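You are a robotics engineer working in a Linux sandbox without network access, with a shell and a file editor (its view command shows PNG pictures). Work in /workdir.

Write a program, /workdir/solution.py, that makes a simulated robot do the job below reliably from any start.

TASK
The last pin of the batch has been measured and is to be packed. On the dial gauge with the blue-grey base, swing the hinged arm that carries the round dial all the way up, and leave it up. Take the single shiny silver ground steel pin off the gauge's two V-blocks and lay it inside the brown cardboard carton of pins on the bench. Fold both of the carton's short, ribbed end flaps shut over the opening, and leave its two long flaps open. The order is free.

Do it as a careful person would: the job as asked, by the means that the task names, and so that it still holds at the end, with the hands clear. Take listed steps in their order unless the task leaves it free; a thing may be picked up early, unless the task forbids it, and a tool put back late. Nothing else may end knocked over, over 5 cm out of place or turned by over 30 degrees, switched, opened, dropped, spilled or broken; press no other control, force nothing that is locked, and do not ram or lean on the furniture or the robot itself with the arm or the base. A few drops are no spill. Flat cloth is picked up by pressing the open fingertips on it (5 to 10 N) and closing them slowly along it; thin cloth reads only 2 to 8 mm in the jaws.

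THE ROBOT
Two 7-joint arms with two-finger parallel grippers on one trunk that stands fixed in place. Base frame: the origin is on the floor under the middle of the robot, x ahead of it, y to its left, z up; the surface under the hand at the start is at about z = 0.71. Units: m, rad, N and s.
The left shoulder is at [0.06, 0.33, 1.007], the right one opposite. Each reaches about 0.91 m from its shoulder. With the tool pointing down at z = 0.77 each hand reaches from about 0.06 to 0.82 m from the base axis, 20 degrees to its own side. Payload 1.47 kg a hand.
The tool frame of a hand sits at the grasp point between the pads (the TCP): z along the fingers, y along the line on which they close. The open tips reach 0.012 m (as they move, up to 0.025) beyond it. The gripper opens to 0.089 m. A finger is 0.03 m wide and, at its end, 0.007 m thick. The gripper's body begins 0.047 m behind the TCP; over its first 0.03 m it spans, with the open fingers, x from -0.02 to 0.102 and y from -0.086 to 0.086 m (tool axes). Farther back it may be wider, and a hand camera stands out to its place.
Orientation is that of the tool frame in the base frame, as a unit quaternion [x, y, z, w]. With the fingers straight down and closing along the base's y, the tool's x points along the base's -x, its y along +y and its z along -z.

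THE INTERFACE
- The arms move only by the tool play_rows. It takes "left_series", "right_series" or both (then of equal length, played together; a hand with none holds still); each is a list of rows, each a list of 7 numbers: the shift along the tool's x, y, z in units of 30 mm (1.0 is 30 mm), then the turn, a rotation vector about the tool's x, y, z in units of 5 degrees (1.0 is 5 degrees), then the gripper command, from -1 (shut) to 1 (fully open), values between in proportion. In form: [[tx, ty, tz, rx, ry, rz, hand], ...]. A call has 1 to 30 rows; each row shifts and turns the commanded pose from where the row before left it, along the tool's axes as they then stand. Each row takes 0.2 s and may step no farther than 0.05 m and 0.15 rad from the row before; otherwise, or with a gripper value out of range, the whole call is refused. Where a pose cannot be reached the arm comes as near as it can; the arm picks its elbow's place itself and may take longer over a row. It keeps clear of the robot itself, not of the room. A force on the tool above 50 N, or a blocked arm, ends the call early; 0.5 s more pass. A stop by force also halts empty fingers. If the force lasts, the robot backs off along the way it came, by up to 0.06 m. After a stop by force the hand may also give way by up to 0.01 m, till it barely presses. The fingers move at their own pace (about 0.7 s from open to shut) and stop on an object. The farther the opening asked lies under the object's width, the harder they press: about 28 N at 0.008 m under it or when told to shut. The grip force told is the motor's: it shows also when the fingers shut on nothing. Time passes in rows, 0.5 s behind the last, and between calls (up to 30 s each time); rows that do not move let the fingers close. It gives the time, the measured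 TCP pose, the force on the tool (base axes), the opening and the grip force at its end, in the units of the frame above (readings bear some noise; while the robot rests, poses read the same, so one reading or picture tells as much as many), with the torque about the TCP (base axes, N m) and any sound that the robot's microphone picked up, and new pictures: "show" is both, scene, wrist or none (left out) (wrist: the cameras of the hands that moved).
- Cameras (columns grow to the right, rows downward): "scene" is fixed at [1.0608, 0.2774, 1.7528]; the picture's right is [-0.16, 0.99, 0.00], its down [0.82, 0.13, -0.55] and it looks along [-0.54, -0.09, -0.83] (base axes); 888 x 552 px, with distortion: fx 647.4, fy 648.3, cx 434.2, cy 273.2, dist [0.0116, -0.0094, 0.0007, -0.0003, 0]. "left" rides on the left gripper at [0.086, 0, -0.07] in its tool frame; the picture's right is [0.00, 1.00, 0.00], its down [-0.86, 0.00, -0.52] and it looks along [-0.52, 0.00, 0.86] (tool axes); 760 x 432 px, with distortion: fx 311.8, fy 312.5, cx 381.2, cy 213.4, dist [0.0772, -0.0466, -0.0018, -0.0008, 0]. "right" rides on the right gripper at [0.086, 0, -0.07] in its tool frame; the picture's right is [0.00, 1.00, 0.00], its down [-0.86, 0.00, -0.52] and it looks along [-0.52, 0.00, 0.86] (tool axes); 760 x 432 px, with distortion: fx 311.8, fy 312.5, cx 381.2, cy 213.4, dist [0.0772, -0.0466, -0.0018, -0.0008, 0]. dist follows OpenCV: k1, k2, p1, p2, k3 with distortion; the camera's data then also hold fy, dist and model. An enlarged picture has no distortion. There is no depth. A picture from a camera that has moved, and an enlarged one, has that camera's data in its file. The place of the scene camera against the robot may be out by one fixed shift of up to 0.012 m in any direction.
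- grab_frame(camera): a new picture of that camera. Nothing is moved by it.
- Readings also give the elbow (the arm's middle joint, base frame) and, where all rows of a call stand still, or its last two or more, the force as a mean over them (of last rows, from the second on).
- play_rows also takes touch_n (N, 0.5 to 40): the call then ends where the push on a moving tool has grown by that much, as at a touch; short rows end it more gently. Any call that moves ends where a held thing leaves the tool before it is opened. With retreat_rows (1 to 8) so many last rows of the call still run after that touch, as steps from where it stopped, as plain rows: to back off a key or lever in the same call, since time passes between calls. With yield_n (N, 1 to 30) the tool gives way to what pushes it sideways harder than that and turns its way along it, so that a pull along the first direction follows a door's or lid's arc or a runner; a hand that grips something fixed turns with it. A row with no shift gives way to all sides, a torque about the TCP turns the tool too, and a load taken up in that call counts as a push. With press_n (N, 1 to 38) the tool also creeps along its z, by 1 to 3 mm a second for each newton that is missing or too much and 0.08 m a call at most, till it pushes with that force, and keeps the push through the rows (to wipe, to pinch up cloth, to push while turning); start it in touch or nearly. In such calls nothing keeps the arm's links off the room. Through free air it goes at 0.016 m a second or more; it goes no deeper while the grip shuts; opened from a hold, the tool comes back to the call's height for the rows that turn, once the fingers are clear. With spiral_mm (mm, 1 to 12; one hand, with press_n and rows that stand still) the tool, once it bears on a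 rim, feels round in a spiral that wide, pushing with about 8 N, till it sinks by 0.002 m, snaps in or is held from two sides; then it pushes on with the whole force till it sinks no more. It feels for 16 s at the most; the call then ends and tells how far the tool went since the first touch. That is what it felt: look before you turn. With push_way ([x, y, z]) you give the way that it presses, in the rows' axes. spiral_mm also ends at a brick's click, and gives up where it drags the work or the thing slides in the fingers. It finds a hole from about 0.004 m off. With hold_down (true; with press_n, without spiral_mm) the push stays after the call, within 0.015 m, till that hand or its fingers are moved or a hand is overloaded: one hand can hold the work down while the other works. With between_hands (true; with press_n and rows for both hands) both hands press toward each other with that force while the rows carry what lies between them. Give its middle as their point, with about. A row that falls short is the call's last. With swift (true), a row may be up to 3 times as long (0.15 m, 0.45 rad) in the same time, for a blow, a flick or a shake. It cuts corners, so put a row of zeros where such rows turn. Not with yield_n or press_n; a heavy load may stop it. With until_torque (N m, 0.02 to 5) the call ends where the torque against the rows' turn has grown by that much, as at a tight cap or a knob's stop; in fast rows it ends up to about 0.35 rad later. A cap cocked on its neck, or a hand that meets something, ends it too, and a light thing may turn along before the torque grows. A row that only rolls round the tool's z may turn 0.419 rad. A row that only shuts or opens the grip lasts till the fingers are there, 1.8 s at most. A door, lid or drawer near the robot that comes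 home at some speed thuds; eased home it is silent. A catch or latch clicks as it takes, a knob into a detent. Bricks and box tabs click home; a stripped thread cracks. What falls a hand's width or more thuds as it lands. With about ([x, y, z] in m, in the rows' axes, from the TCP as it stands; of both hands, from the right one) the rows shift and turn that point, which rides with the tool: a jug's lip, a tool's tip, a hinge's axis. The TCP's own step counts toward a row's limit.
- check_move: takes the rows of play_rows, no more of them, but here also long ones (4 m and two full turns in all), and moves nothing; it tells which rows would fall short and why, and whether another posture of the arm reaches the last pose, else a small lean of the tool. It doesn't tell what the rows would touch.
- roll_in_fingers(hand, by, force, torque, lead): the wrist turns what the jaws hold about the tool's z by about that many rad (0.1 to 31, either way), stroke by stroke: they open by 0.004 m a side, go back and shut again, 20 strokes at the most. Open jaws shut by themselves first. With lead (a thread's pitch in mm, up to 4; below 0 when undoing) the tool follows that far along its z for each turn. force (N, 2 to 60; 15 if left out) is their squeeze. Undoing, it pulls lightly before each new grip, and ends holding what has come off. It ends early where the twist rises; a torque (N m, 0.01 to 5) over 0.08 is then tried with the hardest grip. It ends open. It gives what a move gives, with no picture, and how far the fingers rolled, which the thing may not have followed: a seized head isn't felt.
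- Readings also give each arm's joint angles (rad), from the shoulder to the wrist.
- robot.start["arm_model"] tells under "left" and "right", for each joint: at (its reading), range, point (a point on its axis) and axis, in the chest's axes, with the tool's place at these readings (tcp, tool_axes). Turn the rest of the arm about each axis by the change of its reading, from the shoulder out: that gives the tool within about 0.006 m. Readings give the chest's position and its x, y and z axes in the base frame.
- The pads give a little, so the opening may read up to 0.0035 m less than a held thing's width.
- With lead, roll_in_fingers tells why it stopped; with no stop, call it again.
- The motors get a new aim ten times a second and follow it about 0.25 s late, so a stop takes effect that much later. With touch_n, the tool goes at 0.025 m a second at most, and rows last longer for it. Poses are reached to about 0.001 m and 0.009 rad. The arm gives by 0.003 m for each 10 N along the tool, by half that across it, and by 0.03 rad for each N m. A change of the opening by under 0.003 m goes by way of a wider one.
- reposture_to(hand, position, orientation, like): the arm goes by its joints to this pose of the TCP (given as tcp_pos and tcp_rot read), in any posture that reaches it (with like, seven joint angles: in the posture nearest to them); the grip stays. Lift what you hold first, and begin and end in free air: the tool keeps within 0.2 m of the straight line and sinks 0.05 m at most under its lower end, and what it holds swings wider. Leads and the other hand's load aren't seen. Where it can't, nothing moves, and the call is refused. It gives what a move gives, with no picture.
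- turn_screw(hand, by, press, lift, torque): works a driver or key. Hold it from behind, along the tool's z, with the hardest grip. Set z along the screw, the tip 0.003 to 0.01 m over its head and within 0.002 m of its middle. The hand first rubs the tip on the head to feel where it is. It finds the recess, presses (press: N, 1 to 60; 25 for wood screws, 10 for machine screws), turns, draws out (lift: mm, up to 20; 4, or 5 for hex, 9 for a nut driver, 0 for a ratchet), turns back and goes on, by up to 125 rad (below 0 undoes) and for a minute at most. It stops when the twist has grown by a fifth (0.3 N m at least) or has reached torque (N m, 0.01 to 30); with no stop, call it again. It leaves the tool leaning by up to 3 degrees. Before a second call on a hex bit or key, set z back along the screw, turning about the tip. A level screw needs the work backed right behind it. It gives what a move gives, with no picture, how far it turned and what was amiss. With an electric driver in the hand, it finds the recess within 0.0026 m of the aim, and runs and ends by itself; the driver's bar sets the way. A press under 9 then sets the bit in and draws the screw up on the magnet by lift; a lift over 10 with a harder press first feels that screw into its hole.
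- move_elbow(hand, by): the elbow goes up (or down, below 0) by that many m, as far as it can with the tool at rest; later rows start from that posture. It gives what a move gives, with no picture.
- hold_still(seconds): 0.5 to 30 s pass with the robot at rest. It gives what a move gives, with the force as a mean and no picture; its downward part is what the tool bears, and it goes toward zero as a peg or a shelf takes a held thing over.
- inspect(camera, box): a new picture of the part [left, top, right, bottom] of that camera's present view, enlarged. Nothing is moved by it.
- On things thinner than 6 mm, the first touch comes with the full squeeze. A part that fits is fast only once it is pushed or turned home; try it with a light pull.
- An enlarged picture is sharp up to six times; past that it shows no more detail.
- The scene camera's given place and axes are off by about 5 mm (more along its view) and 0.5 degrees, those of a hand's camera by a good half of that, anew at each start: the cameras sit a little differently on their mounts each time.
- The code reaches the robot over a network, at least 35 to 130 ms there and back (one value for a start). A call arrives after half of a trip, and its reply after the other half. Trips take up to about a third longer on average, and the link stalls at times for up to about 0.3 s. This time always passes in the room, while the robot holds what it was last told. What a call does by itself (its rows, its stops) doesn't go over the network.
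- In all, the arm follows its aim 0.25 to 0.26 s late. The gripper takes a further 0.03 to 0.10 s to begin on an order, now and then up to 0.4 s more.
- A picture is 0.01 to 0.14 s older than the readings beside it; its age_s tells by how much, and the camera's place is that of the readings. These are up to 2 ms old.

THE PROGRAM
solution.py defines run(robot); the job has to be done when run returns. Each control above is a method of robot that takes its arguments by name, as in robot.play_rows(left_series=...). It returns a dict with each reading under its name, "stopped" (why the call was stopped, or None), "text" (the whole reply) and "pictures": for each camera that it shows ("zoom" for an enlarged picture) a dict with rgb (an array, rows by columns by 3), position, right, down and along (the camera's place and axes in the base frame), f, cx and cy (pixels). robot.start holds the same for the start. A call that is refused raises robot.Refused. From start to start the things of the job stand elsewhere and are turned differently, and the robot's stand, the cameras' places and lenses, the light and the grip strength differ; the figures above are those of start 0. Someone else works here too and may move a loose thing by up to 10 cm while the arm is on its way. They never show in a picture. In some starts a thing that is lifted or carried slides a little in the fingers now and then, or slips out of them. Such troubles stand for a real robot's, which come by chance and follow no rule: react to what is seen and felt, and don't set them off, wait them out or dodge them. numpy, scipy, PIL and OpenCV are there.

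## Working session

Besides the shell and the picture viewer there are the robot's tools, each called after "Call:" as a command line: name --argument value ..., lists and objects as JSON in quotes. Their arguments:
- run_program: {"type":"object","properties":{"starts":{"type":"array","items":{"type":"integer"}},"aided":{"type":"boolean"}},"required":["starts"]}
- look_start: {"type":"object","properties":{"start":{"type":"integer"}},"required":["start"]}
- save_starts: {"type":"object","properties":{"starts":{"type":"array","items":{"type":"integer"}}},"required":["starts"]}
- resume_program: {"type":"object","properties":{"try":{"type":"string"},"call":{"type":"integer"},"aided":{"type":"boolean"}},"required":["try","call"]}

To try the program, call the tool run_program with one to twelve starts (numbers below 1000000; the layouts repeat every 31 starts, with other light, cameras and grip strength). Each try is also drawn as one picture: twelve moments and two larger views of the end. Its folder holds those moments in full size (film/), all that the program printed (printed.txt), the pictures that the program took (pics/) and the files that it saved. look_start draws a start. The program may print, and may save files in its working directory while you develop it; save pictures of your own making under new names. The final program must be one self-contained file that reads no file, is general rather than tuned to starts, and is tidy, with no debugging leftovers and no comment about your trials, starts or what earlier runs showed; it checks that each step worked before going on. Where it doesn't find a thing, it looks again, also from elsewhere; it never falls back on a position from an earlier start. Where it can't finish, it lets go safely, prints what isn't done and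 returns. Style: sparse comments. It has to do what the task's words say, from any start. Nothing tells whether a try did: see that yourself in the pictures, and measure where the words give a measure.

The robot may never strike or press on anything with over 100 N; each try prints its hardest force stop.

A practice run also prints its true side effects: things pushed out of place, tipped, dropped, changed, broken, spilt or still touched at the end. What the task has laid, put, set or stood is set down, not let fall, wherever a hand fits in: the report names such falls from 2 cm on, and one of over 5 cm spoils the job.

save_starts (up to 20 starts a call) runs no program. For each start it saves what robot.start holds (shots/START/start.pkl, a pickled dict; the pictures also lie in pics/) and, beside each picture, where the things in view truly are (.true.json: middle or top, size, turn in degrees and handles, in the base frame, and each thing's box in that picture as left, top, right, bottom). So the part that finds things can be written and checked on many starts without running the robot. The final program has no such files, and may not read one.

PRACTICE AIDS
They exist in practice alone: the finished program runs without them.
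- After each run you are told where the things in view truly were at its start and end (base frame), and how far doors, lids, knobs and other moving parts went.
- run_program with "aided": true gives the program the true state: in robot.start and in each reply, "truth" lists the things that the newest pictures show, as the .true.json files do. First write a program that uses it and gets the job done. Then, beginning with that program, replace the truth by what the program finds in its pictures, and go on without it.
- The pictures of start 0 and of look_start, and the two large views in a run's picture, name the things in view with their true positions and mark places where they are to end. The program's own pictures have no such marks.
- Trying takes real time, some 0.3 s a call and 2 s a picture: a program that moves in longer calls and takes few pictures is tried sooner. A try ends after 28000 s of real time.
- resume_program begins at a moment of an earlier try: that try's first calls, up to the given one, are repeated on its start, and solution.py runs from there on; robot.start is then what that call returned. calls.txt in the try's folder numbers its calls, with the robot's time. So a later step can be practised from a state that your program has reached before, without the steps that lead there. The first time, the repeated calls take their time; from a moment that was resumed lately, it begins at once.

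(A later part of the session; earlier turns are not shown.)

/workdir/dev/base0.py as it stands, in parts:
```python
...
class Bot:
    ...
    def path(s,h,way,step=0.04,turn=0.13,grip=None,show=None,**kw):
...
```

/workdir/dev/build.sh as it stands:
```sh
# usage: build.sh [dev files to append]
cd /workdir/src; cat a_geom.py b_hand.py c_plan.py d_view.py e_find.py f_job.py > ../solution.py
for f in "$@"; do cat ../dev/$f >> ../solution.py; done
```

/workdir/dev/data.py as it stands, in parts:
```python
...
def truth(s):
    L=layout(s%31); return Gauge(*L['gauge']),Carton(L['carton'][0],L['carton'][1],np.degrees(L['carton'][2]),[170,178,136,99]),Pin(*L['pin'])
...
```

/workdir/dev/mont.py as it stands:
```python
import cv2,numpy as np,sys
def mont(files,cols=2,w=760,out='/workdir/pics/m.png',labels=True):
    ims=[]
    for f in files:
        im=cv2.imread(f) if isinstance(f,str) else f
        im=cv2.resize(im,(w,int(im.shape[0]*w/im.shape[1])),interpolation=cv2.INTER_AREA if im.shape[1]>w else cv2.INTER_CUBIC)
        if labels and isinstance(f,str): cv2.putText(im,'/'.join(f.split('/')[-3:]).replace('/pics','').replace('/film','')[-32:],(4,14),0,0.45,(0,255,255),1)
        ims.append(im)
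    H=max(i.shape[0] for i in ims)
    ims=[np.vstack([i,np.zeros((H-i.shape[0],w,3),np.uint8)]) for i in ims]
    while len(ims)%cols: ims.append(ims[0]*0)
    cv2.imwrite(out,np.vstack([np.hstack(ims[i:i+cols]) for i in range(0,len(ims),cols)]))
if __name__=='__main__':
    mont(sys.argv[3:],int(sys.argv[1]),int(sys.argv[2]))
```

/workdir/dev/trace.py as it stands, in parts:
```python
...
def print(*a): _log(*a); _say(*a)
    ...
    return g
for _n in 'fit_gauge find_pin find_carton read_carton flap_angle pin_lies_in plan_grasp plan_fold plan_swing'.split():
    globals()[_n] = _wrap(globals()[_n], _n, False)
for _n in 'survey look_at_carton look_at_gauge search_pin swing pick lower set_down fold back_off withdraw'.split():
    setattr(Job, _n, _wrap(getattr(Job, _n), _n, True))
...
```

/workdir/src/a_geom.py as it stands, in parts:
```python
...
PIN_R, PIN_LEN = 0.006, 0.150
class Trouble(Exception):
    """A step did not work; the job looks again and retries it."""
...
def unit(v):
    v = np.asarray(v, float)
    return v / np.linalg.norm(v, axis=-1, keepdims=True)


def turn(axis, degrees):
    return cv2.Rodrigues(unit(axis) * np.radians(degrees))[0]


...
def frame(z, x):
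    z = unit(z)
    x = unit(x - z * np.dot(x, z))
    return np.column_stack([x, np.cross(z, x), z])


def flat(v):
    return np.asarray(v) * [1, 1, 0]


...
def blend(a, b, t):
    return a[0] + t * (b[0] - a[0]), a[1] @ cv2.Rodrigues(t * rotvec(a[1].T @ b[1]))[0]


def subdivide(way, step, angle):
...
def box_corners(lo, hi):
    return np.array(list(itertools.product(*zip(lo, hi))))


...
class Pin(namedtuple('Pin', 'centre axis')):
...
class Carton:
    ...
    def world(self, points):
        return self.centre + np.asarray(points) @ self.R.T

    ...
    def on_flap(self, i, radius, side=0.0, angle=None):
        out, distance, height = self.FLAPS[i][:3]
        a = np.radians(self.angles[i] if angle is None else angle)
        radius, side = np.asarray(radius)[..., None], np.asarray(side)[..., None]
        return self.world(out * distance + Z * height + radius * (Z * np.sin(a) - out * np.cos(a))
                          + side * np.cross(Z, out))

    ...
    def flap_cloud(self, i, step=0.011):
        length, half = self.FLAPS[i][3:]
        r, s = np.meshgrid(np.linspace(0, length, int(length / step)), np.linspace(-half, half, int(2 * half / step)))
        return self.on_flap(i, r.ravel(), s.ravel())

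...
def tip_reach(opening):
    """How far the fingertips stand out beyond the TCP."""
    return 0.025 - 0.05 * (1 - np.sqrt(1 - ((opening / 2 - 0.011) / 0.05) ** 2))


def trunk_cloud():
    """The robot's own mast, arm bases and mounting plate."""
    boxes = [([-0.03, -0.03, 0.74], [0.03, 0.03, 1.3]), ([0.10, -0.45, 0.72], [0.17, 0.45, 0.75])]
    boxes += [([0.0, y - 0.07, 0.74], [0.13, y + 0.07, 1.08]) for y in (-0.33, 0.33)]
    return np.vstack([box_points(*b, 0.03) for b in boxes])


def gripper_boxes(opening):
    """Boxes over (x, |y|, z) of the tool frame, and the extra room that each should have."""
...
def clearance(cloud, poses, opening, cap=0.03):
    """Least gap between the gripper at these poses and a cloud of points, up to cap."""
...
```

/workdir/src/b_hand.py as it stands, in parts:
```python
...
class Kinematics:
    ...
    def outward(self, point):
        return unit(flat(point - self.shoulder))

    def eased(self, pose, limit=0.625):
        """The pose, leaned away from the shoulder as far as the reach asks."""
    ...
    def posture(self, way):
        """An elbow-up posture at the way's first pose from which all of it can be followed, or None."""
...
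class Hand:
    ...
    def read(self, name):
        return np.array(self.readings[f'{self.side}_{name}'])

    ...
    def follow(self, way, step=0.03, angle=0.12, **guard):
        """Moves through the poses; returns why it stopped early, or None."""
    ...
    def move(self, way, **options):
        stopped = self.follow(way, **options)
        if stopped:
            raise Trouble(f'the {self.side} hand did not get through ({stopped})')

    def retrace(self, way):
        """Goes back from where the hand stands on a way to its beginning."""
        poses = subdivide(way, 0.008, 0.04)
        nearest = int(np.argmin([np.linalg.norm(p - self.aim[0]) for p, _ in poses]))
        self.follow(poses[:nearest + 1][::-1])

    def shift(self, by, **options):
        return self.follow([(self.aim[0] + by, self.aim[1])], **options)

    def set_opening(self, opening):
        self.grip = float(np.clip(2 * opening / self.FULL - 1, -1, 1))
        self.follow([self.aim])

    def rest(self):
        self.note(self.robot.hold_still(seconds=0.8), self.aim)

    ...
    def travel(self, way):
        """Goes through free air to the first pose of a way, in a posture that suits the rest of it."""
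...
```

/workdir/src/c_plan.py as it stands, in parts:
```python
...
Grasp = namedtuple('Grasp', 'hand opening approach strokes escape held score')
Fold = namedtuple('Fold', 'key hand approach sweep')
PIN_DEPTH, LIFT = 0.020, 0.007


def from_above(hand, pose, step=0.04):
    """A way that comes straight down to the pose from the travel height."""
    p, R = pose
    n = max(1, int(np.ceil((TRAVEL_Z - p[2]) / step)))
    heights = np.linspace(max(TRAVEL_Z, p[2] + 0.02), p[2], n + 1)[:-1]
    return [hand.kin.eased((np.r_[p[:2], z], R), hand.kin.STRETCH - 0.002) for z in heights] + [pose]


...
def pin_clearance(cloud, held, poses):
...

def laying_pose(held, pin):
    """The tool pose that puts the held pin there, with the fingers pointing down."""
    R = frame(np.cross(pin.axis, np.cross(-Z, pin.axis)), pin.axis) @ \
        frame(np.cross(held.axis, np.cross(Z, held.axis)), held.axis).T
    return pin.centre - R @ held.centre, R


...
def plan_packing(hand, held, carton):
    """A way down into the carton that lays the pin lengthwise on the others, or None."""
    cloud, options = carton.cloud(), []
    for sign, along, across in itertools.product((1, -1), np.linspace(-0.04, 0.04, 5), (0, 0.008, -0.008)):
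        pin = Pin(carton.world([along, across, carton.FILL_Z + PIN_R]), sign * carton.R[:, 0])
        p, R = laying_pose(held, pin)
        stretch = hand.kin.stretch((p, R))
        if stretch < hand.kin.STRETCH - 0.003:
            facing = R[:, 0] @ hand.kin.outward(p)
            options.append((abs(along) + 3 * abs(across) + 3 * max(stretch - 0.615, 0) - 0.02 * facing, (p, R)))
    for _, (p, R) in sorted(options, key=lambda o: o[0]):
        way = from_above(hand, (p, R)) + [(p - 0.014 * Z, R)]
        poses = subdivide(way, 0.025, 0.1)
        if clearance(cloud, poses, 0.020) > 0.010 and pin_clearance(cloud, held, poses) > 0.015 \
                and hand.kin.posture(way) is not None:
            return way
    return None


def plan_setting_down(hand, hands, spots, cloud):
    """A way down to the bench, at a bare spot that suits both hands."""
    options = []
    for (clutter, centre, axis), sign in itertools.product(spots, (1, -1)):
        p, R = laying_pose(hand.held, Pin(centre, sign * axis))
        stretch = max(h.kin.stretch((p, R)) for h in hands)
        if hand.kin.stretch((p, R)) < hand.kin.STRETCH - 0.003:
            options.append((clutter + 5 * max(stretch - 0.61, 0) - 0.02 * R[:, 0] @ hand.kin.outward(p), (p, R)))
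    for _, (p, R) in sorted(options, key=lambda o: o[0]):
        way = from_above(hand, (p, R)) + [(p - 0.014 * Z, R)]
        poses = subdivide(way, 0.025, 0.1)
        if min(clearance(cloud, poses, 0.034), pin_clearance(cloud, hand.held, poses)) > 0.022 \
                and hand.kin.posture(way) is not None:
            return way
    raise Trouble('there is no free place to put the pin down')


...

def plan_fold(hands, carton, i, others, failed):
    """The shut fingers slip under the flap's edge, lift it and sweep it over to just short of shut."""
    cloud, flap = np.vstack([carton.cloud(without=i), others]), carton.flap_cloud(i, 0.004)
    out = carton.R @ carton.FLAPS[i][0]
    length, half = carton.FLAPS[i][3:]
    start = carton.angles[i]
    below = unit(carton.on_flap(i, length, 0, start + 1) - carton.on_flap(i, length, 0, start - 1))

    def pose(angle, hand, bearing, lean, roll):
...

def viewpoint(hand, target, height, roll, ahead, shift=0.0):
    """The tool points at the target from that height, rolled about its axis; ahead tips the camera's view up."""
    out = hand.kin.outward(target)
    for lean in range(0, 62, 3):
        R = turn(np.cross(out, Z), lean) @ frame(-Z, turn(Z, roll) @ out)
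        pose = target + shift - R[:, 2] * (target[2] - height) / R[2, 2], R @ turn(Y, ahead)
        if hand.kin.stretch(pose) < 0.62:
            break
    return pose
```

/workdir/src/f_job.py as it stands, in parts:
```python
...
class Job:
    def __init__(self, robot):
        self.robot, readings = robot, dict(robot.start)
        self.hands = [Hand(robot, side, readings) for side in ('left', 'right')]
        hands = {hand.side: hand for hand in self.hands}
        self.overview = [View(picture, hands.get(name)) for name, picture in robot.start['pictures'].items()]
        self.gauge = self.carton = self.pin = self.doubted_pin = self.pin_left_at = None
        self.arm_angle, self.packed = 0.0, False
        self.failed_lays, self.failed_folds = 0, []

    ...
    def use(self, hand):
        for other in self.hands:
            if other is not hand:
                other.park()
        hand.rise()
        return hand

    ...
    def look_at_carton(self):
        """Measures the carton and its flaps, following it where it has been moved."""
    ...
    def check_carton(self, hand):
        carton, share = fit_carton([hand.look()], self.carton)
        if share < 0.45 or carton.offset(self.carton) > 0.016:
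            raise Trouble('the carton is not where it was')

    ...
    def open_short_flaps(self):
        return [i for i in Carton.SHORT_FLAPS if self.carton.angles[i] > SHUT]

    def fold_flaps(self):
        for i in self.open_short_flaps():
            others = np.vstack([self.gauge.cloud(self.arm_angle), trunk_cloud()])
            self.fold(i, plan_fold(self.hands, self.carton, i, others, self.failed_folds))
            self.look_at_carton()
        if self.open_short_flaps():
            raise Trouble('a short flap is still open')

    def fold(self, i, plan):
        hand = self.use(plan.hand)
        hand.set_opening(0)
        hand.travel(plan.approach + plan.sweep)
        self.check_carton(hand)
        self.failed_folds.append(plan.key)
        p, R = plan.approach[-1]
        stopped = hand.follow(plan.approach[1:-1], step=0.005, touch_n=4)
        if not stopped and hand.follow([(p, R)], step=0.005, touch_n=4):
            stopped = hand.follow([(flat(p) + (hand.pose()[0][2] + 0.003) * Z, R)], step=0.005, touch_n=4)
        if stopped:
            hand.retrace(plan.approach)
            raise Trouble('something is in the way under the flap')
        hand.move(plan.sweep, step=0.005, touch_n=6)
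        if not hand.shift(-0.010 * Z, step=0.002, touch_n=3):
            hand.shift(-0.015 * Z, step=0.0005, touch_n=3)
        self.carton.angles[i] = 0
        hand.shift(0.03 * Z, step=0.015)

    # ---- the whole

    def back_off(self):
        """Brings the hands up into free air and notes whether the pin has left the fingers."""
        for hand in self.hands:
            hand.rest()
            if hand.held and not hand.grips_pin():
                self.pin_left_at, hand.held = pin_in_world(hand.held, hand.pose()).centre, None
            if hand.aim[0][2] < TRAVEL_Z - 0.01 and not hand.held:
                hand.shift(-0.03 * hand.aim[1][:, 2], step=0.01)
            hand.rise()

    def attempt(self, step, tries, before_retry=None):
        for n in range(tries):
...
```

```bash
cd /workdir; cp -r src /workdir/dev/src_012; python3 - <<'E'
import re
p='/workdir/src/c_plan.py'; s=open(p).read()
s=s.replace('''Fold = namedtuple('Fold', 'key hand approach sweep')
PIN_DEPTH, LIFT = 0.020, 0.007
''','''Fold = namedtuple('Fold', 'key hand approach sweep')
PIN_DEPTH, LIFT = 0.020, 0.007
BEARINGS = (0, 30, -30, 60, -60, 90, -90, 96, -96, 102, -102, 110, -110)
PRISED = 135
''')
s=s.replace('''def laying_pose(held, pin):
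    """The tool pose that puts the held pin there, with the fingers pointing down."""
    R = frame(np.cross(pin.axis, np.cross(-Z, pin.axis)), pin.axis) @ \\
''','''def laying_pose(held, pin, lean=0):
    """The tool pose that puts the held pin there, with the fingers pointing down or leaned about the pin."""
    R = turn(pin.axis, lean) @ frame(np.cross(pin.axis, np.cross(-Z, pin.axis)), pin.axis) @ \\
''')
s=s.replace('''    for sign, along, across in itertools.product((1, -1), np.linspace(-0.04, 0.04, 5), (0, 0.008, -0.008)):
        pin = Pin(carton.world([along, across, carton.FILL_Z + PIN_R]), sign * carton.R[:, 0])
        p, R = laying_pose(held, pin)
        stretch = hand.kin.stretch((p, R))
        if stretch < hand.kin.STRETCH - 0.003:
            facing = R[:, 0] @ hand.kin.outward(p)
            options.append((abs(along) + 3 * abs(across) + 3 * max(stretch - 0.615, 0) - 0.02 * facing, (p, R)))
''','''    places = itertools.product(np.linspace(-0.04, 0.04, 5), (0, 0.008, -0.008))
    for (along, across), sign, lean in itertools.product(places, (1, -1), (0, 7, -7)):
        pin = Pin(carton.world([along, across, carton.FILL_Z + PIN_R]), sign * carton.R[:, 0])
        p, R = laying_pose(held, pin, lean)
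        stretch = hand.kin.stretch((p, R))
        if stretch < hand.kin.STRETCH - 0.003:
            cost = abs(along) + 3 * abs(across) + 0.02 * abs(lean) + 3 * max(stretch - 0.615, 0)
            options.append((cost - 0.02 * R[:, 0] @ hand.kin.outward(p), (p, R)))
''')
s=s.replace('''            options.append((clutter + 5 * max(stretch - 0.61, 0) - 0.02 * R[:, 0] @ hand.kin.outward(p), (p, R)))
''','''            cost = clutter + 5 * max(stretch - 0.61, 0) + 0.2 * (stretch > hand.kin.STRETCH)
            options.append((cost - 0.02 * R[:, 0] @ hand.kin.outward(p), (p, R)))
''')
old=s[s.index('def plan_fold('):s.index('def viewpoint(')]
new='''def under_flap(carton, i, bearing, angle):
    """Where a fingertip that came in from this bearing bears on the flap; it moves to the middle as the flap rises."""
    length, half = carton.FLAPS[i][3:]
    entering = np.interp(angle, [75, 125], [0, 1])
    radius = length - 0.024 + 0.013 * entering * (abs(bearing) < 45)
    return carton.on_flap(i, radius, np.clip(bearing / 60, -1, 1) * (half - 0.011) * entering, angle)


def slanting_in(carton, i, bearing, lean, roll):
    out = turn(Z, bearing) @ carton.R @ carton.FLAPS[i][0]
    return frame(-Z - np.tan(np.radians(lean)) * out, Z) @ turn(Z, roll)


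def plan_fold(hands, carton, i, others, failed):
    """The shut fingers slip under the flap's edge, lift it and sweep it over to just short of shut."""
    cloud, flap = np.vstack([carton.cloud(without=i), others]), carton.flap_cloud(i, 0.004)
    out, start = carton.R @ carton.FLAPS[i][0], carton.angles[i]
    below = unit(carton.on_flap(i, 1, 0, start + 1) - carton.on_flap(i, 1, 0, start - 1))

    def pose(angle, hand, bearing, lean, roll):
        tip, first = under_flap(carton, i, bearing, angle), slanting_in(carton, i, bearing, lean, roll)
        last = hand.kin.eased((tip + 0.024 * Z, frame(-Z, out * np.sign(first[:, 0] @ out))), 0.632)
        R = blend((tip, first), last, np.interp(angle, [65, 165], [1, 0]))[1]
        return tip - tip_reach(0) * R[:, 2], R

    options = []
    for choice in itertools.product(hands, BEARINGS, (48, 38), (0, 20, -20)):
        hand, bearing, lean, roll = choice
        p, R = pose(start, *choice)
        stretch = hand.kin.stretch((p + 0.03 * below, R))
        if stretch < hand.kin.STRETCH:
            options.append((abs(bearing) / 100 + (48 - lean) / 30 + abs(roll) / 100 + 0.3 * stretch
                            + 12 * max(stretch - 0.59, 0) + 2 * failed.count((i, hand.side, bearing)), choice))
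    options.sort(key=lambda o: o[0])
    for need, (_, choice) in itertools.product((0.016, 0.006), options):
        hand, bearing = choice[:2]
        p, R = pose(start, *choice)
        depths = [d for d in np.arange(0.015, 0.045, 0.003) if clearance(flap, [(p + d * below, R)], 0.0) > 0.001]
        if not depths:
            continue
        under = p + depths[0] * below, R
        entry = under[0] - 0.045 * R[:, 2] + 0.014 * unit(flat(-R[:, 2])) + 0.005 * below, R
        approach = from_above(hand, entry) + [under]
        if clearance(cloud, approach, 0.0) < need or clearance(flap, subdivide(approach[:-1], 0.015, 1), 0.0) < 0.008:
            continue
        sweep = [pose(a, *choice) for a in np.linspace(start, 14, 2 + int(start / 12))]
        whole = sweep + [(sweep[-1][0] - 0.018 * Z, sweep[-1][1])]
        if clearance(cloud, whole, 0.0) > need and hand.kin.posture(approach + whole) is not None:
            return Fold((i, hand.side, bearing), hand, approach, sweep)
    raise Trouble('no hand can get under a short flap')


def plan_prising(hands, carton, i, others):
    """The lower finger of the open hand, which needs less room under a flap, lifts it part of the way."""
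    cloud, options = np.vstack([carton.cloud(without=i), others]), []
    for hand, bearing, lean, roll in itertools.product(hands, BEARINGS, (48, 42), (90, -90)):
        R = slanting_in(carton, i, bearing, lean, roll)
        finger, back = R @ [0, -np.sign(R[2, 1]) * hand.FULL / 2, tip_reach(hand.FULL)], unit(flat(-R[:, 2]))
        first, *rest = (under_flap(carton, i, bearing, a) - finger for a in np.linspace(carton.angles[i], PRISED, 5))
        under = first - 0.011 * Z
        approach = from_above(hand, (under + 0.028 * back, R)) + [(under, R)]
        sweep = [(p, R) for p in rest + [rest[-1] + 0.035 * back]]
        stretch = max(map(hand.kin.stretch, approach + sweep))
        if stretch < hand.kin.STRETCH:
            cost = abs(bearing) / 100 + (48 - lean) / 30 + 12 * max(stretch - 0.59, 0)
            options.append((cost, Fold((i, hand.side, bearing), hand, approach, sweep)))
    for need, (_, plan) in itertools.product((0.016, 0.006), sorted(options, key=lambda o: o[0])):
        way = plan.approach + plan.sweep
        if clearance(cloud, way, Hand.FULL) > need and plan.hand.kin.posture(way) is not None:
            return plan
    raise Trouble('no hand can prise up a short flap')


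'''
s=s.replace(old,new); open(p,'w').write(s)

p='/workdir/src/f_job.py'; s=open(p).read()
old=s[s.index('    def fold_flaps('):s.index('    # ---- the whole')]
new='''    def fold_flaps(self):
        others = np.vstack([self.gauge.cloud(self.arm_angle), trunk_cloud()])
        for i in self.open_short_flaps():
            if self.cramped_flap == i and self.carton.angles[i] > PRISED + 15:
                self.cramped_flap = None
                self.prise(i, plan_prising(self.hands, self.carton, i, others))
                self.look_at_carton()
            self.fold(i, plan_fold(self.hands, self.carton, i, others, self.failed_folds))
            self.look_at_carton()
        if self.open_short_flaps():
            raise Trouble('a short flap is still open')

    def go_beside_flap(self, plan, opening):
        hand = self.use(plan.hand)
        hand.set_opening(opening)
        hand.travel(plan.approach + plan.sweep)
        self.check_carton(hand)
        if hand.follow(plan.approach[1:-1], step=0.005, touch_n=4):
            hand.retrace(plan.approach)
            return False
        return True

    def prise(self, i, plan):
        if not self.go_beside_flap(plan, Hand.FULL):
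            raise Trouble('something is in the way beside the flap')
        plan.hand.follow(plan.approach[-1:], step=0.002, touch_n=2.5)
        plan.hand.move(plan.sweep, step=0.005, touch_n=6)
        self.carton.angles[i] = PRISED

    def fold(self, i, plan):
        hand = plan.hand
        if not self.go_beside_flap(plan, 0) or hand.follow(plan.approach[-1:], step=0.002, touch_n=2.5):
            hand.retrace(plan.approach)
            self.failed_folds.append(plan.key)
            self.cramped_flap = i
            raise Trouble('something is in the way under the flap')
        self.failed_folds.append(plan.key)
        hand.move(plan.sweep, step=0.005, touch_n=6)
        if not hand.shift(-0.010 * Z, step=0.002, touch_n=3):
            hand.shift(-0.015 * Z, step=0.0005, touch_n=3)
        self.carton.angles[i] = 0
        hand.shift(0.03 * Z, step=0.015)

'''
new='''    def fold_flaps(self):
        others = np.vstack([self.gauge.cloud(self.arm_angle), trunk_cloud()])
        for i in self.open_short_flaps():
            if self.cramped_flap == i and self.carton.angles[i] > PRISED + 15:
                self.cramped_flap = None
                self.prise(i, plan_prising(self.hands, self.carton, i, others))
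                self.look_at_carton()
            self.fold(i, plan_fold(self.hands, self.carton, i, others, self.tried_folds))
            self.look_at_carton()
        if self.open_short_flaps():
            raise Trouble('a short flap is still open')

    def stand_over(self, plan, opening):
        hand = self.use(plan.hand)
        hand.set_opening(opening)
        hand.travel(plan.approach + plan.sweep)
        self.check_carton(hand)
        return hand

    def prise(self, i, plan):
        hand = self.stand_over(plan, Hand.FULL)
        hand.move(plan.approach[1:-1], step=0.005, touch_n=4)
        hand.follow(plan.approach[-1:], step=0.002, touch_n=2.5)
        hand.move(plan.sweep, step=0.005, touch_n=6)
        self.carton.angles[i] = PRISED

    def fold(self, i, plan):
        hand = self.stand_over(plan, 0)
        self.tried_folds.append(plan.key)
        if hand.follow(plan.approach[1:-1], step=0.005, touch_n=4) \\
                or hand.follow(plan.approach[-1:], step=0.002, touch_n=2.5):
            hand.retrace(plan.approach)
            self.cramped_flap = i
            raise Trouble('something is in the way under the flap')
        hand.move(plan.sweep, step=0.005, touch_n=6)
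        if not hand.shift(-0.010 * Z, step=0.002, touch_n=3):
            hand.shift(-0.015 * Z, step=0.0005, touch_n=3)
        self.carton.angles[i] = 0
        hand.shift(0.03 * Z, step=0.015)

'''
s=s.replace(old,new)
s=s.replace("self.failed_lays, self.failed_folds = 0, []","self.failed_lays, self.tried_folds, self.cramped_flap = 0, [], None")
open(p,'w').write(s)
p='/workdir/dev/trace.py'; s=open(p).read()
s=s.replace("plan_fold plan_swing'","plan_fold plan_swing plan_prising'").replace("set_down fold back_off","set_down fold prise back_off"); open(p,'w').write(s)
E
cat > dev/tprise.py <<'E'
from data import *
for s in map(int,sys.argv[1:]) if sys.argv[1:] else range(31):
    g,c,pin=truth(s); d=start(s); hands=[Hand(None,h,d) for h in('left','right')]; o=f'{s}:'
    others=np.vstack([g.cloud(100),trunk_cloud()])
    for i in (0,1):
        try:
            F=plan_prising(hands,c,i,others); p,R=F.approach[-1]; lo,hi,_=gripper_boxes(.089)
            low=min((p+box_corners(a,b)*[1,sg,1]@R.T)[:,2].min() for a,b in zip(np.maximum(lo,[-9,0,-9]),hi) for sg in(1,-1))
            o+=f' {F.key} lean {np.degrees(np.arccos(-R[2,2])):.0f} low {low:.3f}'
        except Trouble as e: o+=' none'
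        c.angles[i]=135
        try:
            F=plan_fold(hands,c,i,others,[]); p,R=F.approach[-1]; lo,hi,_=gripper_boxes(0)
            low=min((p+box_corners(a,b)*[1,sg,1]@R.T)[:,2].min() for a,b in zip(np.maximum(lo,[-9,0,-9]),hi) for sg in(1,-1))
            o+=f' then {F.key} low {low:.3f} |'
        except Trouble as e: o+=' then none |'
        c.angles[i]=0
    print(o,flush=True)
E
cd dev; python3 tprise.py; python3 tplan.py 21 9 10 4 16 | cut -c1-200
```

```text
0: (0, 'left', 0) lean 48 low 0.817 then (0, 'left', 0) low 0.858 | (1, 'right', 0) lean 48 low 0.805 then (1, 'right', 0) low 0.858 |
1: (0, 'right', 0) lean 48 low 0.817 then (0, 'right', 0) low 0.858 | (1, 'left', 0) lean 48 low 0.805 then (1, 'left', 0) low 0.858 |
2: (0, 'left', 0) lean 48 low 0.817 then (0, 'left', 0) low 0.858 | (1, 'right', 0) lean 48 low 0.805 then (1, 'right', 0) low 0.858 |
3: (0, 'left', 0) lean 48 low 0.817 then (0, 'left', 0) low 0.858 | (1, 'right', 0) lean 48 low 0.805 then (1, 'right', 0) low 0.858 |
4: (0, 'right', 0) lean 48 low 0.817 then (0, 'right', 0) low 0.858 | (1, 'left', 0) lean 48 low 0.805 then (1, 'left', 0) low 0.858 |
5: (0, 'left', 0) lean 48 low 0.817 then (0, 'left', 0) low 0.858 | (1, 'right', 0) lean 48 low 0.805 then (1, 'right', 0) low 0.858 |
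6: (0, 'right', 0) lean 48 low 0.817 then (0, 'right', 0) low 0.858 | (1, 'left', 0) lean 48 low 0.805 then (1, 'left', 0) low 0.858 |
7: (0, 'left', 0) lean 48 low 0.817 then (0, 'left', 0) low 0.858 | (1, 'right', 0) lean 48 low 0.805 then (1, 'right', 0) low 0.858 |
8: (0, 'left', 0) lean 48 low 0.817 then (0, 'left', 0) low 0.858 | (1, 'right', 0) lean 48 low 0.805 then (1, 'right', 0) low 0.858 |
9: (0, 'right', 102) lean 48 low 0.815 then (0, 'right', 110) low 0.835 | (1, 'right', 30) lean 48 low 0.805 then (1, 'right', 30) low 0.855 |
10: (0, 'right', -90) lean 48 low 0.815 then (0, 'right', -90) low 0.839 | (1, 'left', -60) lean 48 low 0.804 then (1, 'right', -60) low 0.842 |
11: (0, 'right', 0) lean 48 low 0.817 then (0, 'right', 0) low 0.858 | (1, 'left', 0) lean 48 low 0.805 then (1, 'left', 0) low 0.858 |
12: (0, 'right', 0) lean 48 low 0.817 then (0, 'right', 0) low 0.858 | (1, 'left', 0) lean 48 low 0.805 then (1, 'left', 0) low 0.858 |
13: (0, 'left', 0) lean 48 low 0.817 then (0, 'left', 0) low 0.858 | (1, 'right', 0) lean 48 low 0.805 then (1, 'right', 0) low 0.858 |
14: (0, 'right', 0) lean 48 low 0.817 then (0, 'right', 0) low 0.858 | (1, 'left', 0) lean 48 low 0.805 then (1, 'left', 0) low 0.858 |
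15: (0, 'left', 0) lean 48 low 0.817 then (0, 'left', 0) low 0.858 | (1, 'right', 0) lean 48 low 0.805 then (1, 'right', 0) low 0.858 |
16: (0, 'right', -30) lean 48 low 0.817 then (0, 'right', 0) low 0.858 | (1, 'left', 0) lean 48 low 0.805 then (1, 'left', 0) low 0.858 |
17: (0, 'left', 0) lean 48 low 0.817 then (0, 'left', 0) low 0.858 | (1, 'right', 0) lean 48 low 0.805 then (1, 'right', 0) low 0.858 |
18: (0, 'left', 0) lean 48 low 0.817 then (0, 'left', 0) low 0.858 | (1, 'right', 0) lean 48 low 0.805 then (1, 'right', 0) low 0.858 |
19: (0, 'left', 0) lean 48 low 0.817 then (0, 'left', 0) low 0.858 | (1, 'right', 0) lean 48 low 0.805 then (1, 'right', 0) low 0.858 |
20: (0, 'left', 0) lean 48 low 0.817 then (0, 'left', 0) low 0.858 | (1, 'right', 0) lean 48 low 0.805 then (1, 'right', 0) low 0.858 |
21: (0, 'left', 0) lean 48 low 0.817 then (0, 'left', 0) low 0.858 | (1, 'right', -30) lean 48 low 0.805 then (1, 'right', -30) low 0.855 |
22: (0, 'left', 0) lean 48 low 0.817 then (0, 'left', 0) low 0.858 | (1, 'right', 0) lean 48 low 0.805 then (1, 'right', 0) low 0.858 |
23: (0, 'right', -30) lean 48 low 0.817 then (0, 'right', 0) low 0.858 | (1, 'left', 0) lean 48 low 0.805 then (1, 'left', 0) low 0.858 |
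24: (0, 'left', 0) lean 48 low 0.817 then (0, 'left', 0) low 0.858 | (1, 'right', 0) lean 48 low 0.805 then (1, 'right', 0) low 0.858 |
25: (0, 'right', 0) lean 48 low 0.817 then (0, 'right', 0) low 0.858 | (1, 'left', 0) lean 48 low 0.805 then (1, 'left', 0) low 0.858 |
26: (0, 'left', 0) lean 48 low 0.817 then (0, 'left', 0) low 0.858 | (1, 'right', 0) lean 48 low 0.805 then (1, 'right', 0) low 0.858 |
27: (0, 'right', 0) lean 48 low 0.817 then (0, 'right', 0) low 0.858 | (1, 'left', 0) lean 48 low 0.805 then (1, 'left', 0) low 0.858 |
28: (0, 'left', 0) lean 48 low 0.817 then (0, 'left', 0) low 0.858 | (1, 'right', 0) lean 48 low 0.805 then (1, 'right', 0) low 0.858 |
29: (0, 'right', 0) lean 48 low 0.817 then (0, 'right', 0) low 0.858 | (1, 'left', 0) lean 48 low 0.805 then (1, 'left', 0) low 0.858 |
30: (0, 'right', 0) lean 48 low 0.817 then (0, 'right', 0) low 0.858 | (1, 'left', 0) lean 48 low 0.805 then (1, 'left', 0) low 0.858 |
21: l 0.089 | 8 l w34 x0 f2 z-1.00 gap10 e14 RELAY | 12 l w34 x12 f2 z-1.00 gap13 e30  | l0 | r-30 7.9s
9: l 0.089 | 2 r w22 x12 f2 z-0.99 gap5 e25  | 12 r w34 x0 f2 z-1.00 gap15 e25  | r96 | r30 9.7s
10: l 0.044 | 13 l w34 x0 f2 z-1.00 gap12 e6  | 13 l w34 x0 f2 z-1.00 gap11 e30  | r-90 | l-90 5.7s
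4: l 0.089 | 1 l w22 x-12 f2 z-0.99 gap7 e39  | none | r0 | l0 5.9s
16: l 0.089 | 11 l w34 x-12 f2 z-1.00 gap9 e31  | -1 l w22 x-12 f2 z-0.99 gap3 e31  | r-30 | l0 4.5s
```

```bash
cd /workdir/dev; grep -c "def plan_prising" ../src/c_plan.py; cat > /tmp/x.py <<'E'
import sys; sys.path.insert(0,'/workdir/dev')
from data import *
s=21
g,c,pin=truth(s); d=start(s); hands=[Hand(None,h,d) for h in('left','right')]
hand=hands[0]; held=Pin(np.array([0,0,.02]),X); cloud=c.cloud(); print(c.pose)
for sign,lean,along,across in itertools.product((1,-1),(0,7,-7,12,-12),(-.05,-.04,-.02),(0,.008,-.008,.016,-.016)):
    pn=Pin(c.world([along,across,c.FILL_Z+PIN_R]),sign*c.R[:,0]); p,R=laying_pose(held,pn,lean)
    st=hand.kin.stretch((p,R))
    if st>.645: continue
    way=from_above(hand,(p,R))+[(p-.014*Z,R)]; poses=subdivide(way,.025,.1)
    cl=clearance(cloud,poses,.02)
    if cl>.004: print(sign,lean,along,across,'st %.3f cl %.3f pc %.3f'%(st,cl,pin_clearance(cloud,held,poses)),hand.kin.posture(way) is not None)
E
python3 /tmp/x.py
```

```text
1
[  0.649   -0.167  -76.8274]
1 7 -0.05 0 st 0.635 cl 0.006 pc 0.016 True
1 7 -0.05 0.008 st 0.640 cl 0.014 pc 0.016 True
1 7 -0.04 0 st 0.643 cl 0.006 pc 0.026 False
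1 12 -0.05 0.008 st 0.627 cl 0.005 pc 0.016 True
1 12 -0.05 0.016 st 0.632 cl 0.013 pc 0.016 True
1 12 -0.04 0.008 st 0.635 cl 0.005 pc 0.026 True
1 12 -0.04 0.016 st 0.640 cl 0.013 pc 0.026 True
```

```bash
cd /workdir; python3 - <<'E'
p='/workdir/src/c_plan.py'; s=open(p).read()
s=s.replace('''    places = itertools.product(np.linspace(-0.04, 0.04, 5), (0, 0.008, -0.008))
    for (along, across), sign, lean in itertools.product(places, (1, -1), (0, 7, -7)):
''','''    places = itertools.product((0, 0.02, -0.02, 0.04, -0.04, 0.049, -0.049), np.linspace(-0.016, 0.016, 5))
    for (along, across), sign, lean in itertools.product(places, (1, -1), (0, 7, -7, 12, -12)):
''')
open(p,'w').write(s)
E
cd dev; python3 tplan.py 21 9 10 4 16 22 0| cut -c1-200; sh build.sh trace.py; python3 -c "import ast;ast.parse(open('/workdir/solution.py').read())"
```

```text
21: l 0.089 | 12 l w34 x0 f2 z-1.00 gap10 e14  | 12 l w34 x12 f2 z-1.00 gap13 e30  | l0 | r-30 3.2s
9: l 0.089 | 2 r w22 x12 f2 z-0.99 gap5 e25  | 12 r w34 x0 f2 z-1.00 gap15 e25  | r96 | r30 6.6s
10: l 0.044 | 13 l w34 x0 f2 z-1.00 gap12 e6  | 13 l w34 x0 f2 z-1.00 gap11 e30  | r-90 | l-90 3.9s
4: l 0.089 | 1 l w22 x-12 f2 z-0.99 gap7 e39  | none | r0 | l0 4.1s
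16: l 0.089 | 11 l w34 x-12 f2 z-1.00 gap9 e31  | -1 l w22 x-12 f2 z-0.99 gap3 e31  | r-30 | l0 3.3s
22: l 0.044 | 13 l w34 x0 f2 z-1.00 gap10 e0  | 12 l w34 x-12 f2 z-1.00 gap11 e30  | l0 | r0 3.2s
0: l 0.044 | 13 l w34 x-12 f2 z-1.00 gap10 e6  | 10 l w27 x-24 f2 z-1.00 gap8 e6  | l0 | r0 2.4s
```

Call:
run_program --starts '[134,165,145,133,125,144,146,148,151,152,153,154]'

```text
start 134: the program ran to its end; ended at 318 s after 139 calls; force stops 0; side effects: none; picture: runs/013_start134/film.png
truly, at the start (base frame, m): comparator arm middle [0.668, 0.47, 0.833], turned to -0.0 degrees (shut 0.0, open 100.0); ground steel pin middle [0.622, 0.442, 0.738], turned -107.0 degrees; pin carton top [0.494, -0.115, 0.714], turned 174.0 degrees; pin carton outer short flap middle [0.689, -0.136, 0.827], turned to 170.2 degrees (shut 0.0, open 140.0); pin carton inner short flap middle [0.299, -0.094, 0.819], turned to 178.2 degrees (shut 0.0, open 140.0); pin carton taped flap middle [0.507, 0.002, 0.852], turned to 136.2 degrees (shut 0.0, open 140.0); pin carton plain flap middle [0.484, -0.207, 0.866], turned to 99.0 degrees (shut 0.0, open 140.0); pin carton middle [0.494, -0.115, 0.765], turned 174.0 degrees; degreaser spray bottle trigger middle [0.45, 0.821, 0.89], turned to -0.0 degrees (shut 0.0, open 20.0); unground steel pin middle [0.482, -0.108, 0.73], turned -92.0 degrees; unground steel pin middle [0.494, -0.11, 0.73], turned -92.0 degrees; unground steel pin middle [0.507, -0.11, 0.73], turned -92.0 degrees; unground steel pin middle [0.519, -0.112, 0.73], turned -92.0 degrees; unground steel pin middle [0.531, -0.114, 0.73], turned -92.0 degrees; unground steel pin middle [0.544, -0.117, 0.73], turned -92.0 degrees; unground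 steel pin middle [0.556, -0.115, 0.73], turned -92.0 degrees
truly, at the end (base frame, m): comparator arm middle [0.53, 0.47, 0.867], turned to 100.0 degrees (shut 0.0, open 100.0); ground steel pin middle [0.493, -0.116, 0.742], turned -6.0 degrees; pin carton outer short flap middle [0.586, -0.125, 0.818], turned to -0.0 degrees (shut 0.0, open 140.0); pin carton inner short flap middle [0.402, -0.105, 0.818], turned to -0.0 degrees (shut 0.0, open 140.0); comparator needle middle [0.524, 0.462, 0.878], turned to -135.0 degrees (shut -140.0, open 140.0); comparator plunger middle [0.589, 0.47, 0.879], slid to -0.0 (shut 0.0, open 0.005); oil tin middle [0.47, 0.72, 0.745], turned -90.0 degrees; degreaser spray bottle middle [0.46, 0.85, 0.822], turned 70.0 degrees
truly, parts that move: comparator arm turns from 0 (shut) to 100 (open) degrees: -0 at the start, -0 to 100 on the way, 100 at the end; pin carton outer short flap turns from 0 (shut) to 140 (open) degrees: 170.2 at the start, -0 to 170.3 on the way, -0 at the end; pin carton inner short flap turns from 0 (shut) to 140 (open) degrees: 178.2 at the start, -0 to 178.7 on the way, -0 at the end; pin carton taped flap turns from 0 (shut) to 140 (open) degrees: 136.2 at the start, 136.2 to 137 on the way, 137 at the end; pin carton plain flap turns from 0 (shut) to 140 (open) degrees: 99 at the start, 99 to 99.2 on the way, 99.2 at the end; degreaser spray bottle trigger turns from 0 (shut) to 20 (open) degrees: -0 at the start, -0 to -0 on the way, -0 at the end; driving dog screw turns from 0 (shut) to 450 (open) degrees: 0 at the start, 0 to 0 on the way, 0 at the end; comparator plunger slides from 0 (shut) to 5 (open) mm: -0 at the start, -0 to -0 on the way, -0 at the end
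Trouble: something is in the way under the flap.
Trouble: the right hand did not get through (stopped in row 9 (right hand): the force on the tool changed by as much as was asked; the commanded pose now lies on the row's line, as far along as the tool got).
Done: arm up, pin packed, short flaps shut.

start 165: the program ran to its end; ended at 308 s after 132 calls; force stops 0; side effects: none; picture: runs/013_start165/film.png
truly, at the start (base frame, m): comparator arm middle [0.668, 0.47, 0.833], turned to -0.0 degrees (shut 0.0, open 100.0); ground steel pin middle [0.622, 0.442, 0.738], turned -107.0 degrees; pin carton top [0.494, -0.115, 0.714], turned 174.0 degrees; pin carton outer short flap middle [0.689, -0.136, 0.827], turned to 170.2 degrees (shut 0.0, open 140.0); pin carton inner short flap middle [0.299, -0.094, 0.819], turned to 178.2 degrees (shut 0.0, open 140.0); pin carton taped flap middle [0.507, 0.002, 0.852], turned to 136.2 degrees (shut 0.0, open 140.0); pin carton plain flap middle [0.484, -0.207, 0.866], turned to 99.0 degrees (shut 0.0, open 140.0); degreaser spray bottle trigger middle [0.45, 0.821, 0.89], turned to -0.0 degrees (shut 0.0, open 20.0); pin carton middle [0.494, -0.115, 0.765], turned 174.0 degrees; unground steel pin middle [0.39, -0.098, 0.72], turned -92.0 degrees; unground steel pin middle [0.377, -0.099, 0.72], turned -92.0 degrees; unground steel pin middle [0.402, -0.098, 0.72], turned -92.0 degrees; unground steel pin middle [0.365, -0.097, 0.72], turned -92.0 degrees; unground steel pin middle [0.414, -0.102, 0.72], turned -92.0 degrees; unground steel pin middle [0.427, -0.104, 0.72], turned -92.0 degrees; unground steel pin middle [0.482, -0.108, 0.73], turned -92.0 degrees
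truly, at the end (base frame, m): comparator arm middle [0.53, 0.47, 0.867], turned to 100.0 degrees (shut 0.0, open 100.0); ground steel pin middle [0.491, -0.116, 0.742], turned -6.0 degrees; pin carton outer short flap middle [0.586, -0.125, 0.818], turned to -0.0 degrees (shut 0.0, open 140.0); pin carton inner short flap middle [0.402, -0.105, 0.818], turned to -0.0 degrees (shut 0.0, open 140.0); degreaser spray bottle trigger middle [0.45, 0.821, 0.89], turned to -0.0 degrees (shut 0.0, open 20.0); comparator needle middle [0.524, 0.462, 0.878], turned to -135.0 degrees (shut -140.0, open 140.0); comparator plunger middle [0.589, 0.47, 0.879], slid to -0.0 (shut 0.0, open 0.005); oil tin middle [0.47, 0.72, 0.745], turned -90.0 degrees; degreaser spray bottle middle [0.46, 0.85, 0.822], turned 70.0 degrees
truly, parts that move: comparator arm turns from 0 (shut) to 100 (open) degrees: -0 at the start, -0 to 100 on the way, 100 at the end; pin carton outer short flap turns from 0 (shut) to 140 (open) degrees: 170.2 at the start, -0 to 170.3 on the way, -0 at the end; pin carton inner short flap turns from 0 (shut) to 140 (open) degrees: 178.2 at the start, -0 to 178.6 on the way, -0 at the end; pin carton taped flap turns from 0 (shut) to 140 (open) degrees: 136.2 at the start, 136.2 to 137 on the way, 137 at the end; pin carton plain flap turns from 0 (shut) to 140 (open) degrees: 99 at the start, 99 to 99.2 on the way, 99.2 at the end; degreaser spray bottle trigger turns from 0 (shut) to 20 (open) degrees: -0 at the start, -0 to -0 on the way, -0 at the end; driving dog screw turns from 0 (shut) to 450 (open) degrees: 0 at the start, 0 to 0 on the way, 0 at the end; comparator plunger slides from 0 (shut) to 5 (open) mm: -0 at the start, -0 to -0 on the way,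 -0 at the end
Trouble: something is in the way under the flap.
Done: arm up, pin packed, short flaps shut.

start 145: the program ran to its end; ended at 169 s after 86 calls; force stops 0; side effects: none; picture: runs/013_start145/film.png
truly, at the start (base frame, m): comparator arm middle [0.818, 0.47, 0.833], turned to -0.0 degrees (shut 0.0, open 100.0); ground steel pin middle [0.766, 0.447, 0.738], turned -100.0 degrees; pin carton top [0.649, -0.167, 0.714], turned -77.0 degrees; pin carton outer short flap middle [0.605, 0.024, 0.826], turned to 170.2 degrees (shut 0.0, open 140.0); pin carton inner short flap middle [0.693, -0.358, 0.819], turned to 178.2 degrees (shut 0.0, open 140.0); pin carton taped flap middle [0.534, -0.194, 0.852], turned to 136.2 degrees (shut 0.0, open 140.0); oil tin middle [0.62, 0.72, 0.745], turned -90.0 degrees
truly, at the end (base frame, m): comparator arm middle [0.68, 0.47, 0.867], turned to 100.0 degrees (shut 0.0, open 100.0); ground steel pin middle [0.706, 0.17, 0.716], turned 0.0 degrees; pin carton top [0.649, -0.167, 0.714], turned -77.0 degrees; pin carton outer short flap middle [0.605, 0.024, 0.826], turned to 170.2 degrees (shut 0.0, open 140.0); pin carton inner short flap middle [0.693, -0.358, 0.819], turned to 178.2 degrees (shut 0.0, open 140.0); degreaser spray bottle trigger middle [0.6, 0.821, 0.89], turned to -0.0 degrees (shut 0.0, open 20.0)
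truly, parts that move: comparator arm turns from 0 (shut) to 100 (open) degrees: -0 at the start, -0 to 100 on the way, 100 at the end; pin carton outer short flap turns from 0 (shut) to 140 (open) degrees: 170.2 at the start, 170.2 to 170.2 on the way, 170.2 at the end; pin carton inner short flap turns from 0 (shut) to 140 (open) degrees: 178.2 at the start, 178.2 to 178.2 on the way, 178.2 at the end; pin carton taped flap turns from 0 (shut) to 140 (open) degrees: 136.2 at the start, 136.2 to 136.2 on the way, 136.2 at the end; pin carton plain flap turns from 0 (shut) to 140 (open) degrees: 99 at the start, 99 to 99 on the way, 99 at the end; driving dog screw turns from 0 (shut) to 450 (open) degrees: 0 at the start, 0 to 0 on the way, 0 at the end; degreaser spray bottle trigger turns from 0 (shut) to 20 (open) degrees: -0 at the start, -0 to -0 on the way, -0 at the end; comparator plunger slides from 0 (shut) to 5 (open) mm: -0 at the start, -0 to -0 on the way, -0 at the end
Trouble: the left arm found no way (it found no way there; nothing moved).
Trouble: the left arm found no way (it found no way there; nothing moved).
Trouble: the left arm found no way (it found no way there; nothing moved).
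Trouble: the left arm found no way (it found no way there; nothing moved).
Trouble: the left arm found no way (it found no way there; nothing moved).
Trouble: the left arm found no way (it found no way there; nothing moved).
Trouble: the left arm found no way (it found no way there; nothing moved).
Trouble: the left arm found no way (it found no way there; nothing moved).
Not done: packing the pin, folding the short flaps.

start 133: the program ran to its end; ended at 270 s after 109 calls; force stops 0; side effects: none; picture: runs/013_start133/film.png
truly, at the start (base frame, m): comparator arm middle [0.718, 0.07, 0.833], turned to -0.0 degrees (shut 0.0, open 100.0); ground steel pin middle [0.649, 0.037, 0.738], turned 54.0 degrees; pin carton top [0.549, -0.495, 0.714], turned 179.0 degrees; pin carton outer short flap middle [0.745, -0.498, 0.827], turned to 170.2 degrees (shut 0.0, open 140.0); pin carton inner short flap middle [0.353, -0.492, 0.819], turned to 178.2 degrees (shut 0.0, open 140.0); degreaser spray bottle trigger middle [0.5, 0.421, 0.89], turned to -0.0 degrees (shut 0.0, open 20.0); pin carton taped flap middle [0.551, -0.377, 0.852], turned to 136.2 degrees (shut 0.0, open 140.0); degreaser spray bottle middle [0.51, 0.45, 0.822], turned 70.0 degrees; pin carton plain flap middle [0.548, -0.587, 0.866], turned to 99.0 degrees (shut 0.0, open 140.0); oil can middle [0.54, 0.62, 0.803], turned -70.0 degrees; unground steel pin middle [0.419, -0.489, 0.72], turned -87.0 degrees; unground steel pin middle [0.431, -0.49, 0.72], turned -87.0 degrees; unground steel pin middle [0.444, -0.488, 0.72], turned -87.0 degrees; unground steel pin middle [0.456, -0.487, 0.72], turned -87.0 degrees; oil tin middle [0.52, 0.32, 0.745], turned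 -90.0 degrees; unground steel pin middle [0.468, -0.489, 0.72], turned -87.0 degrees
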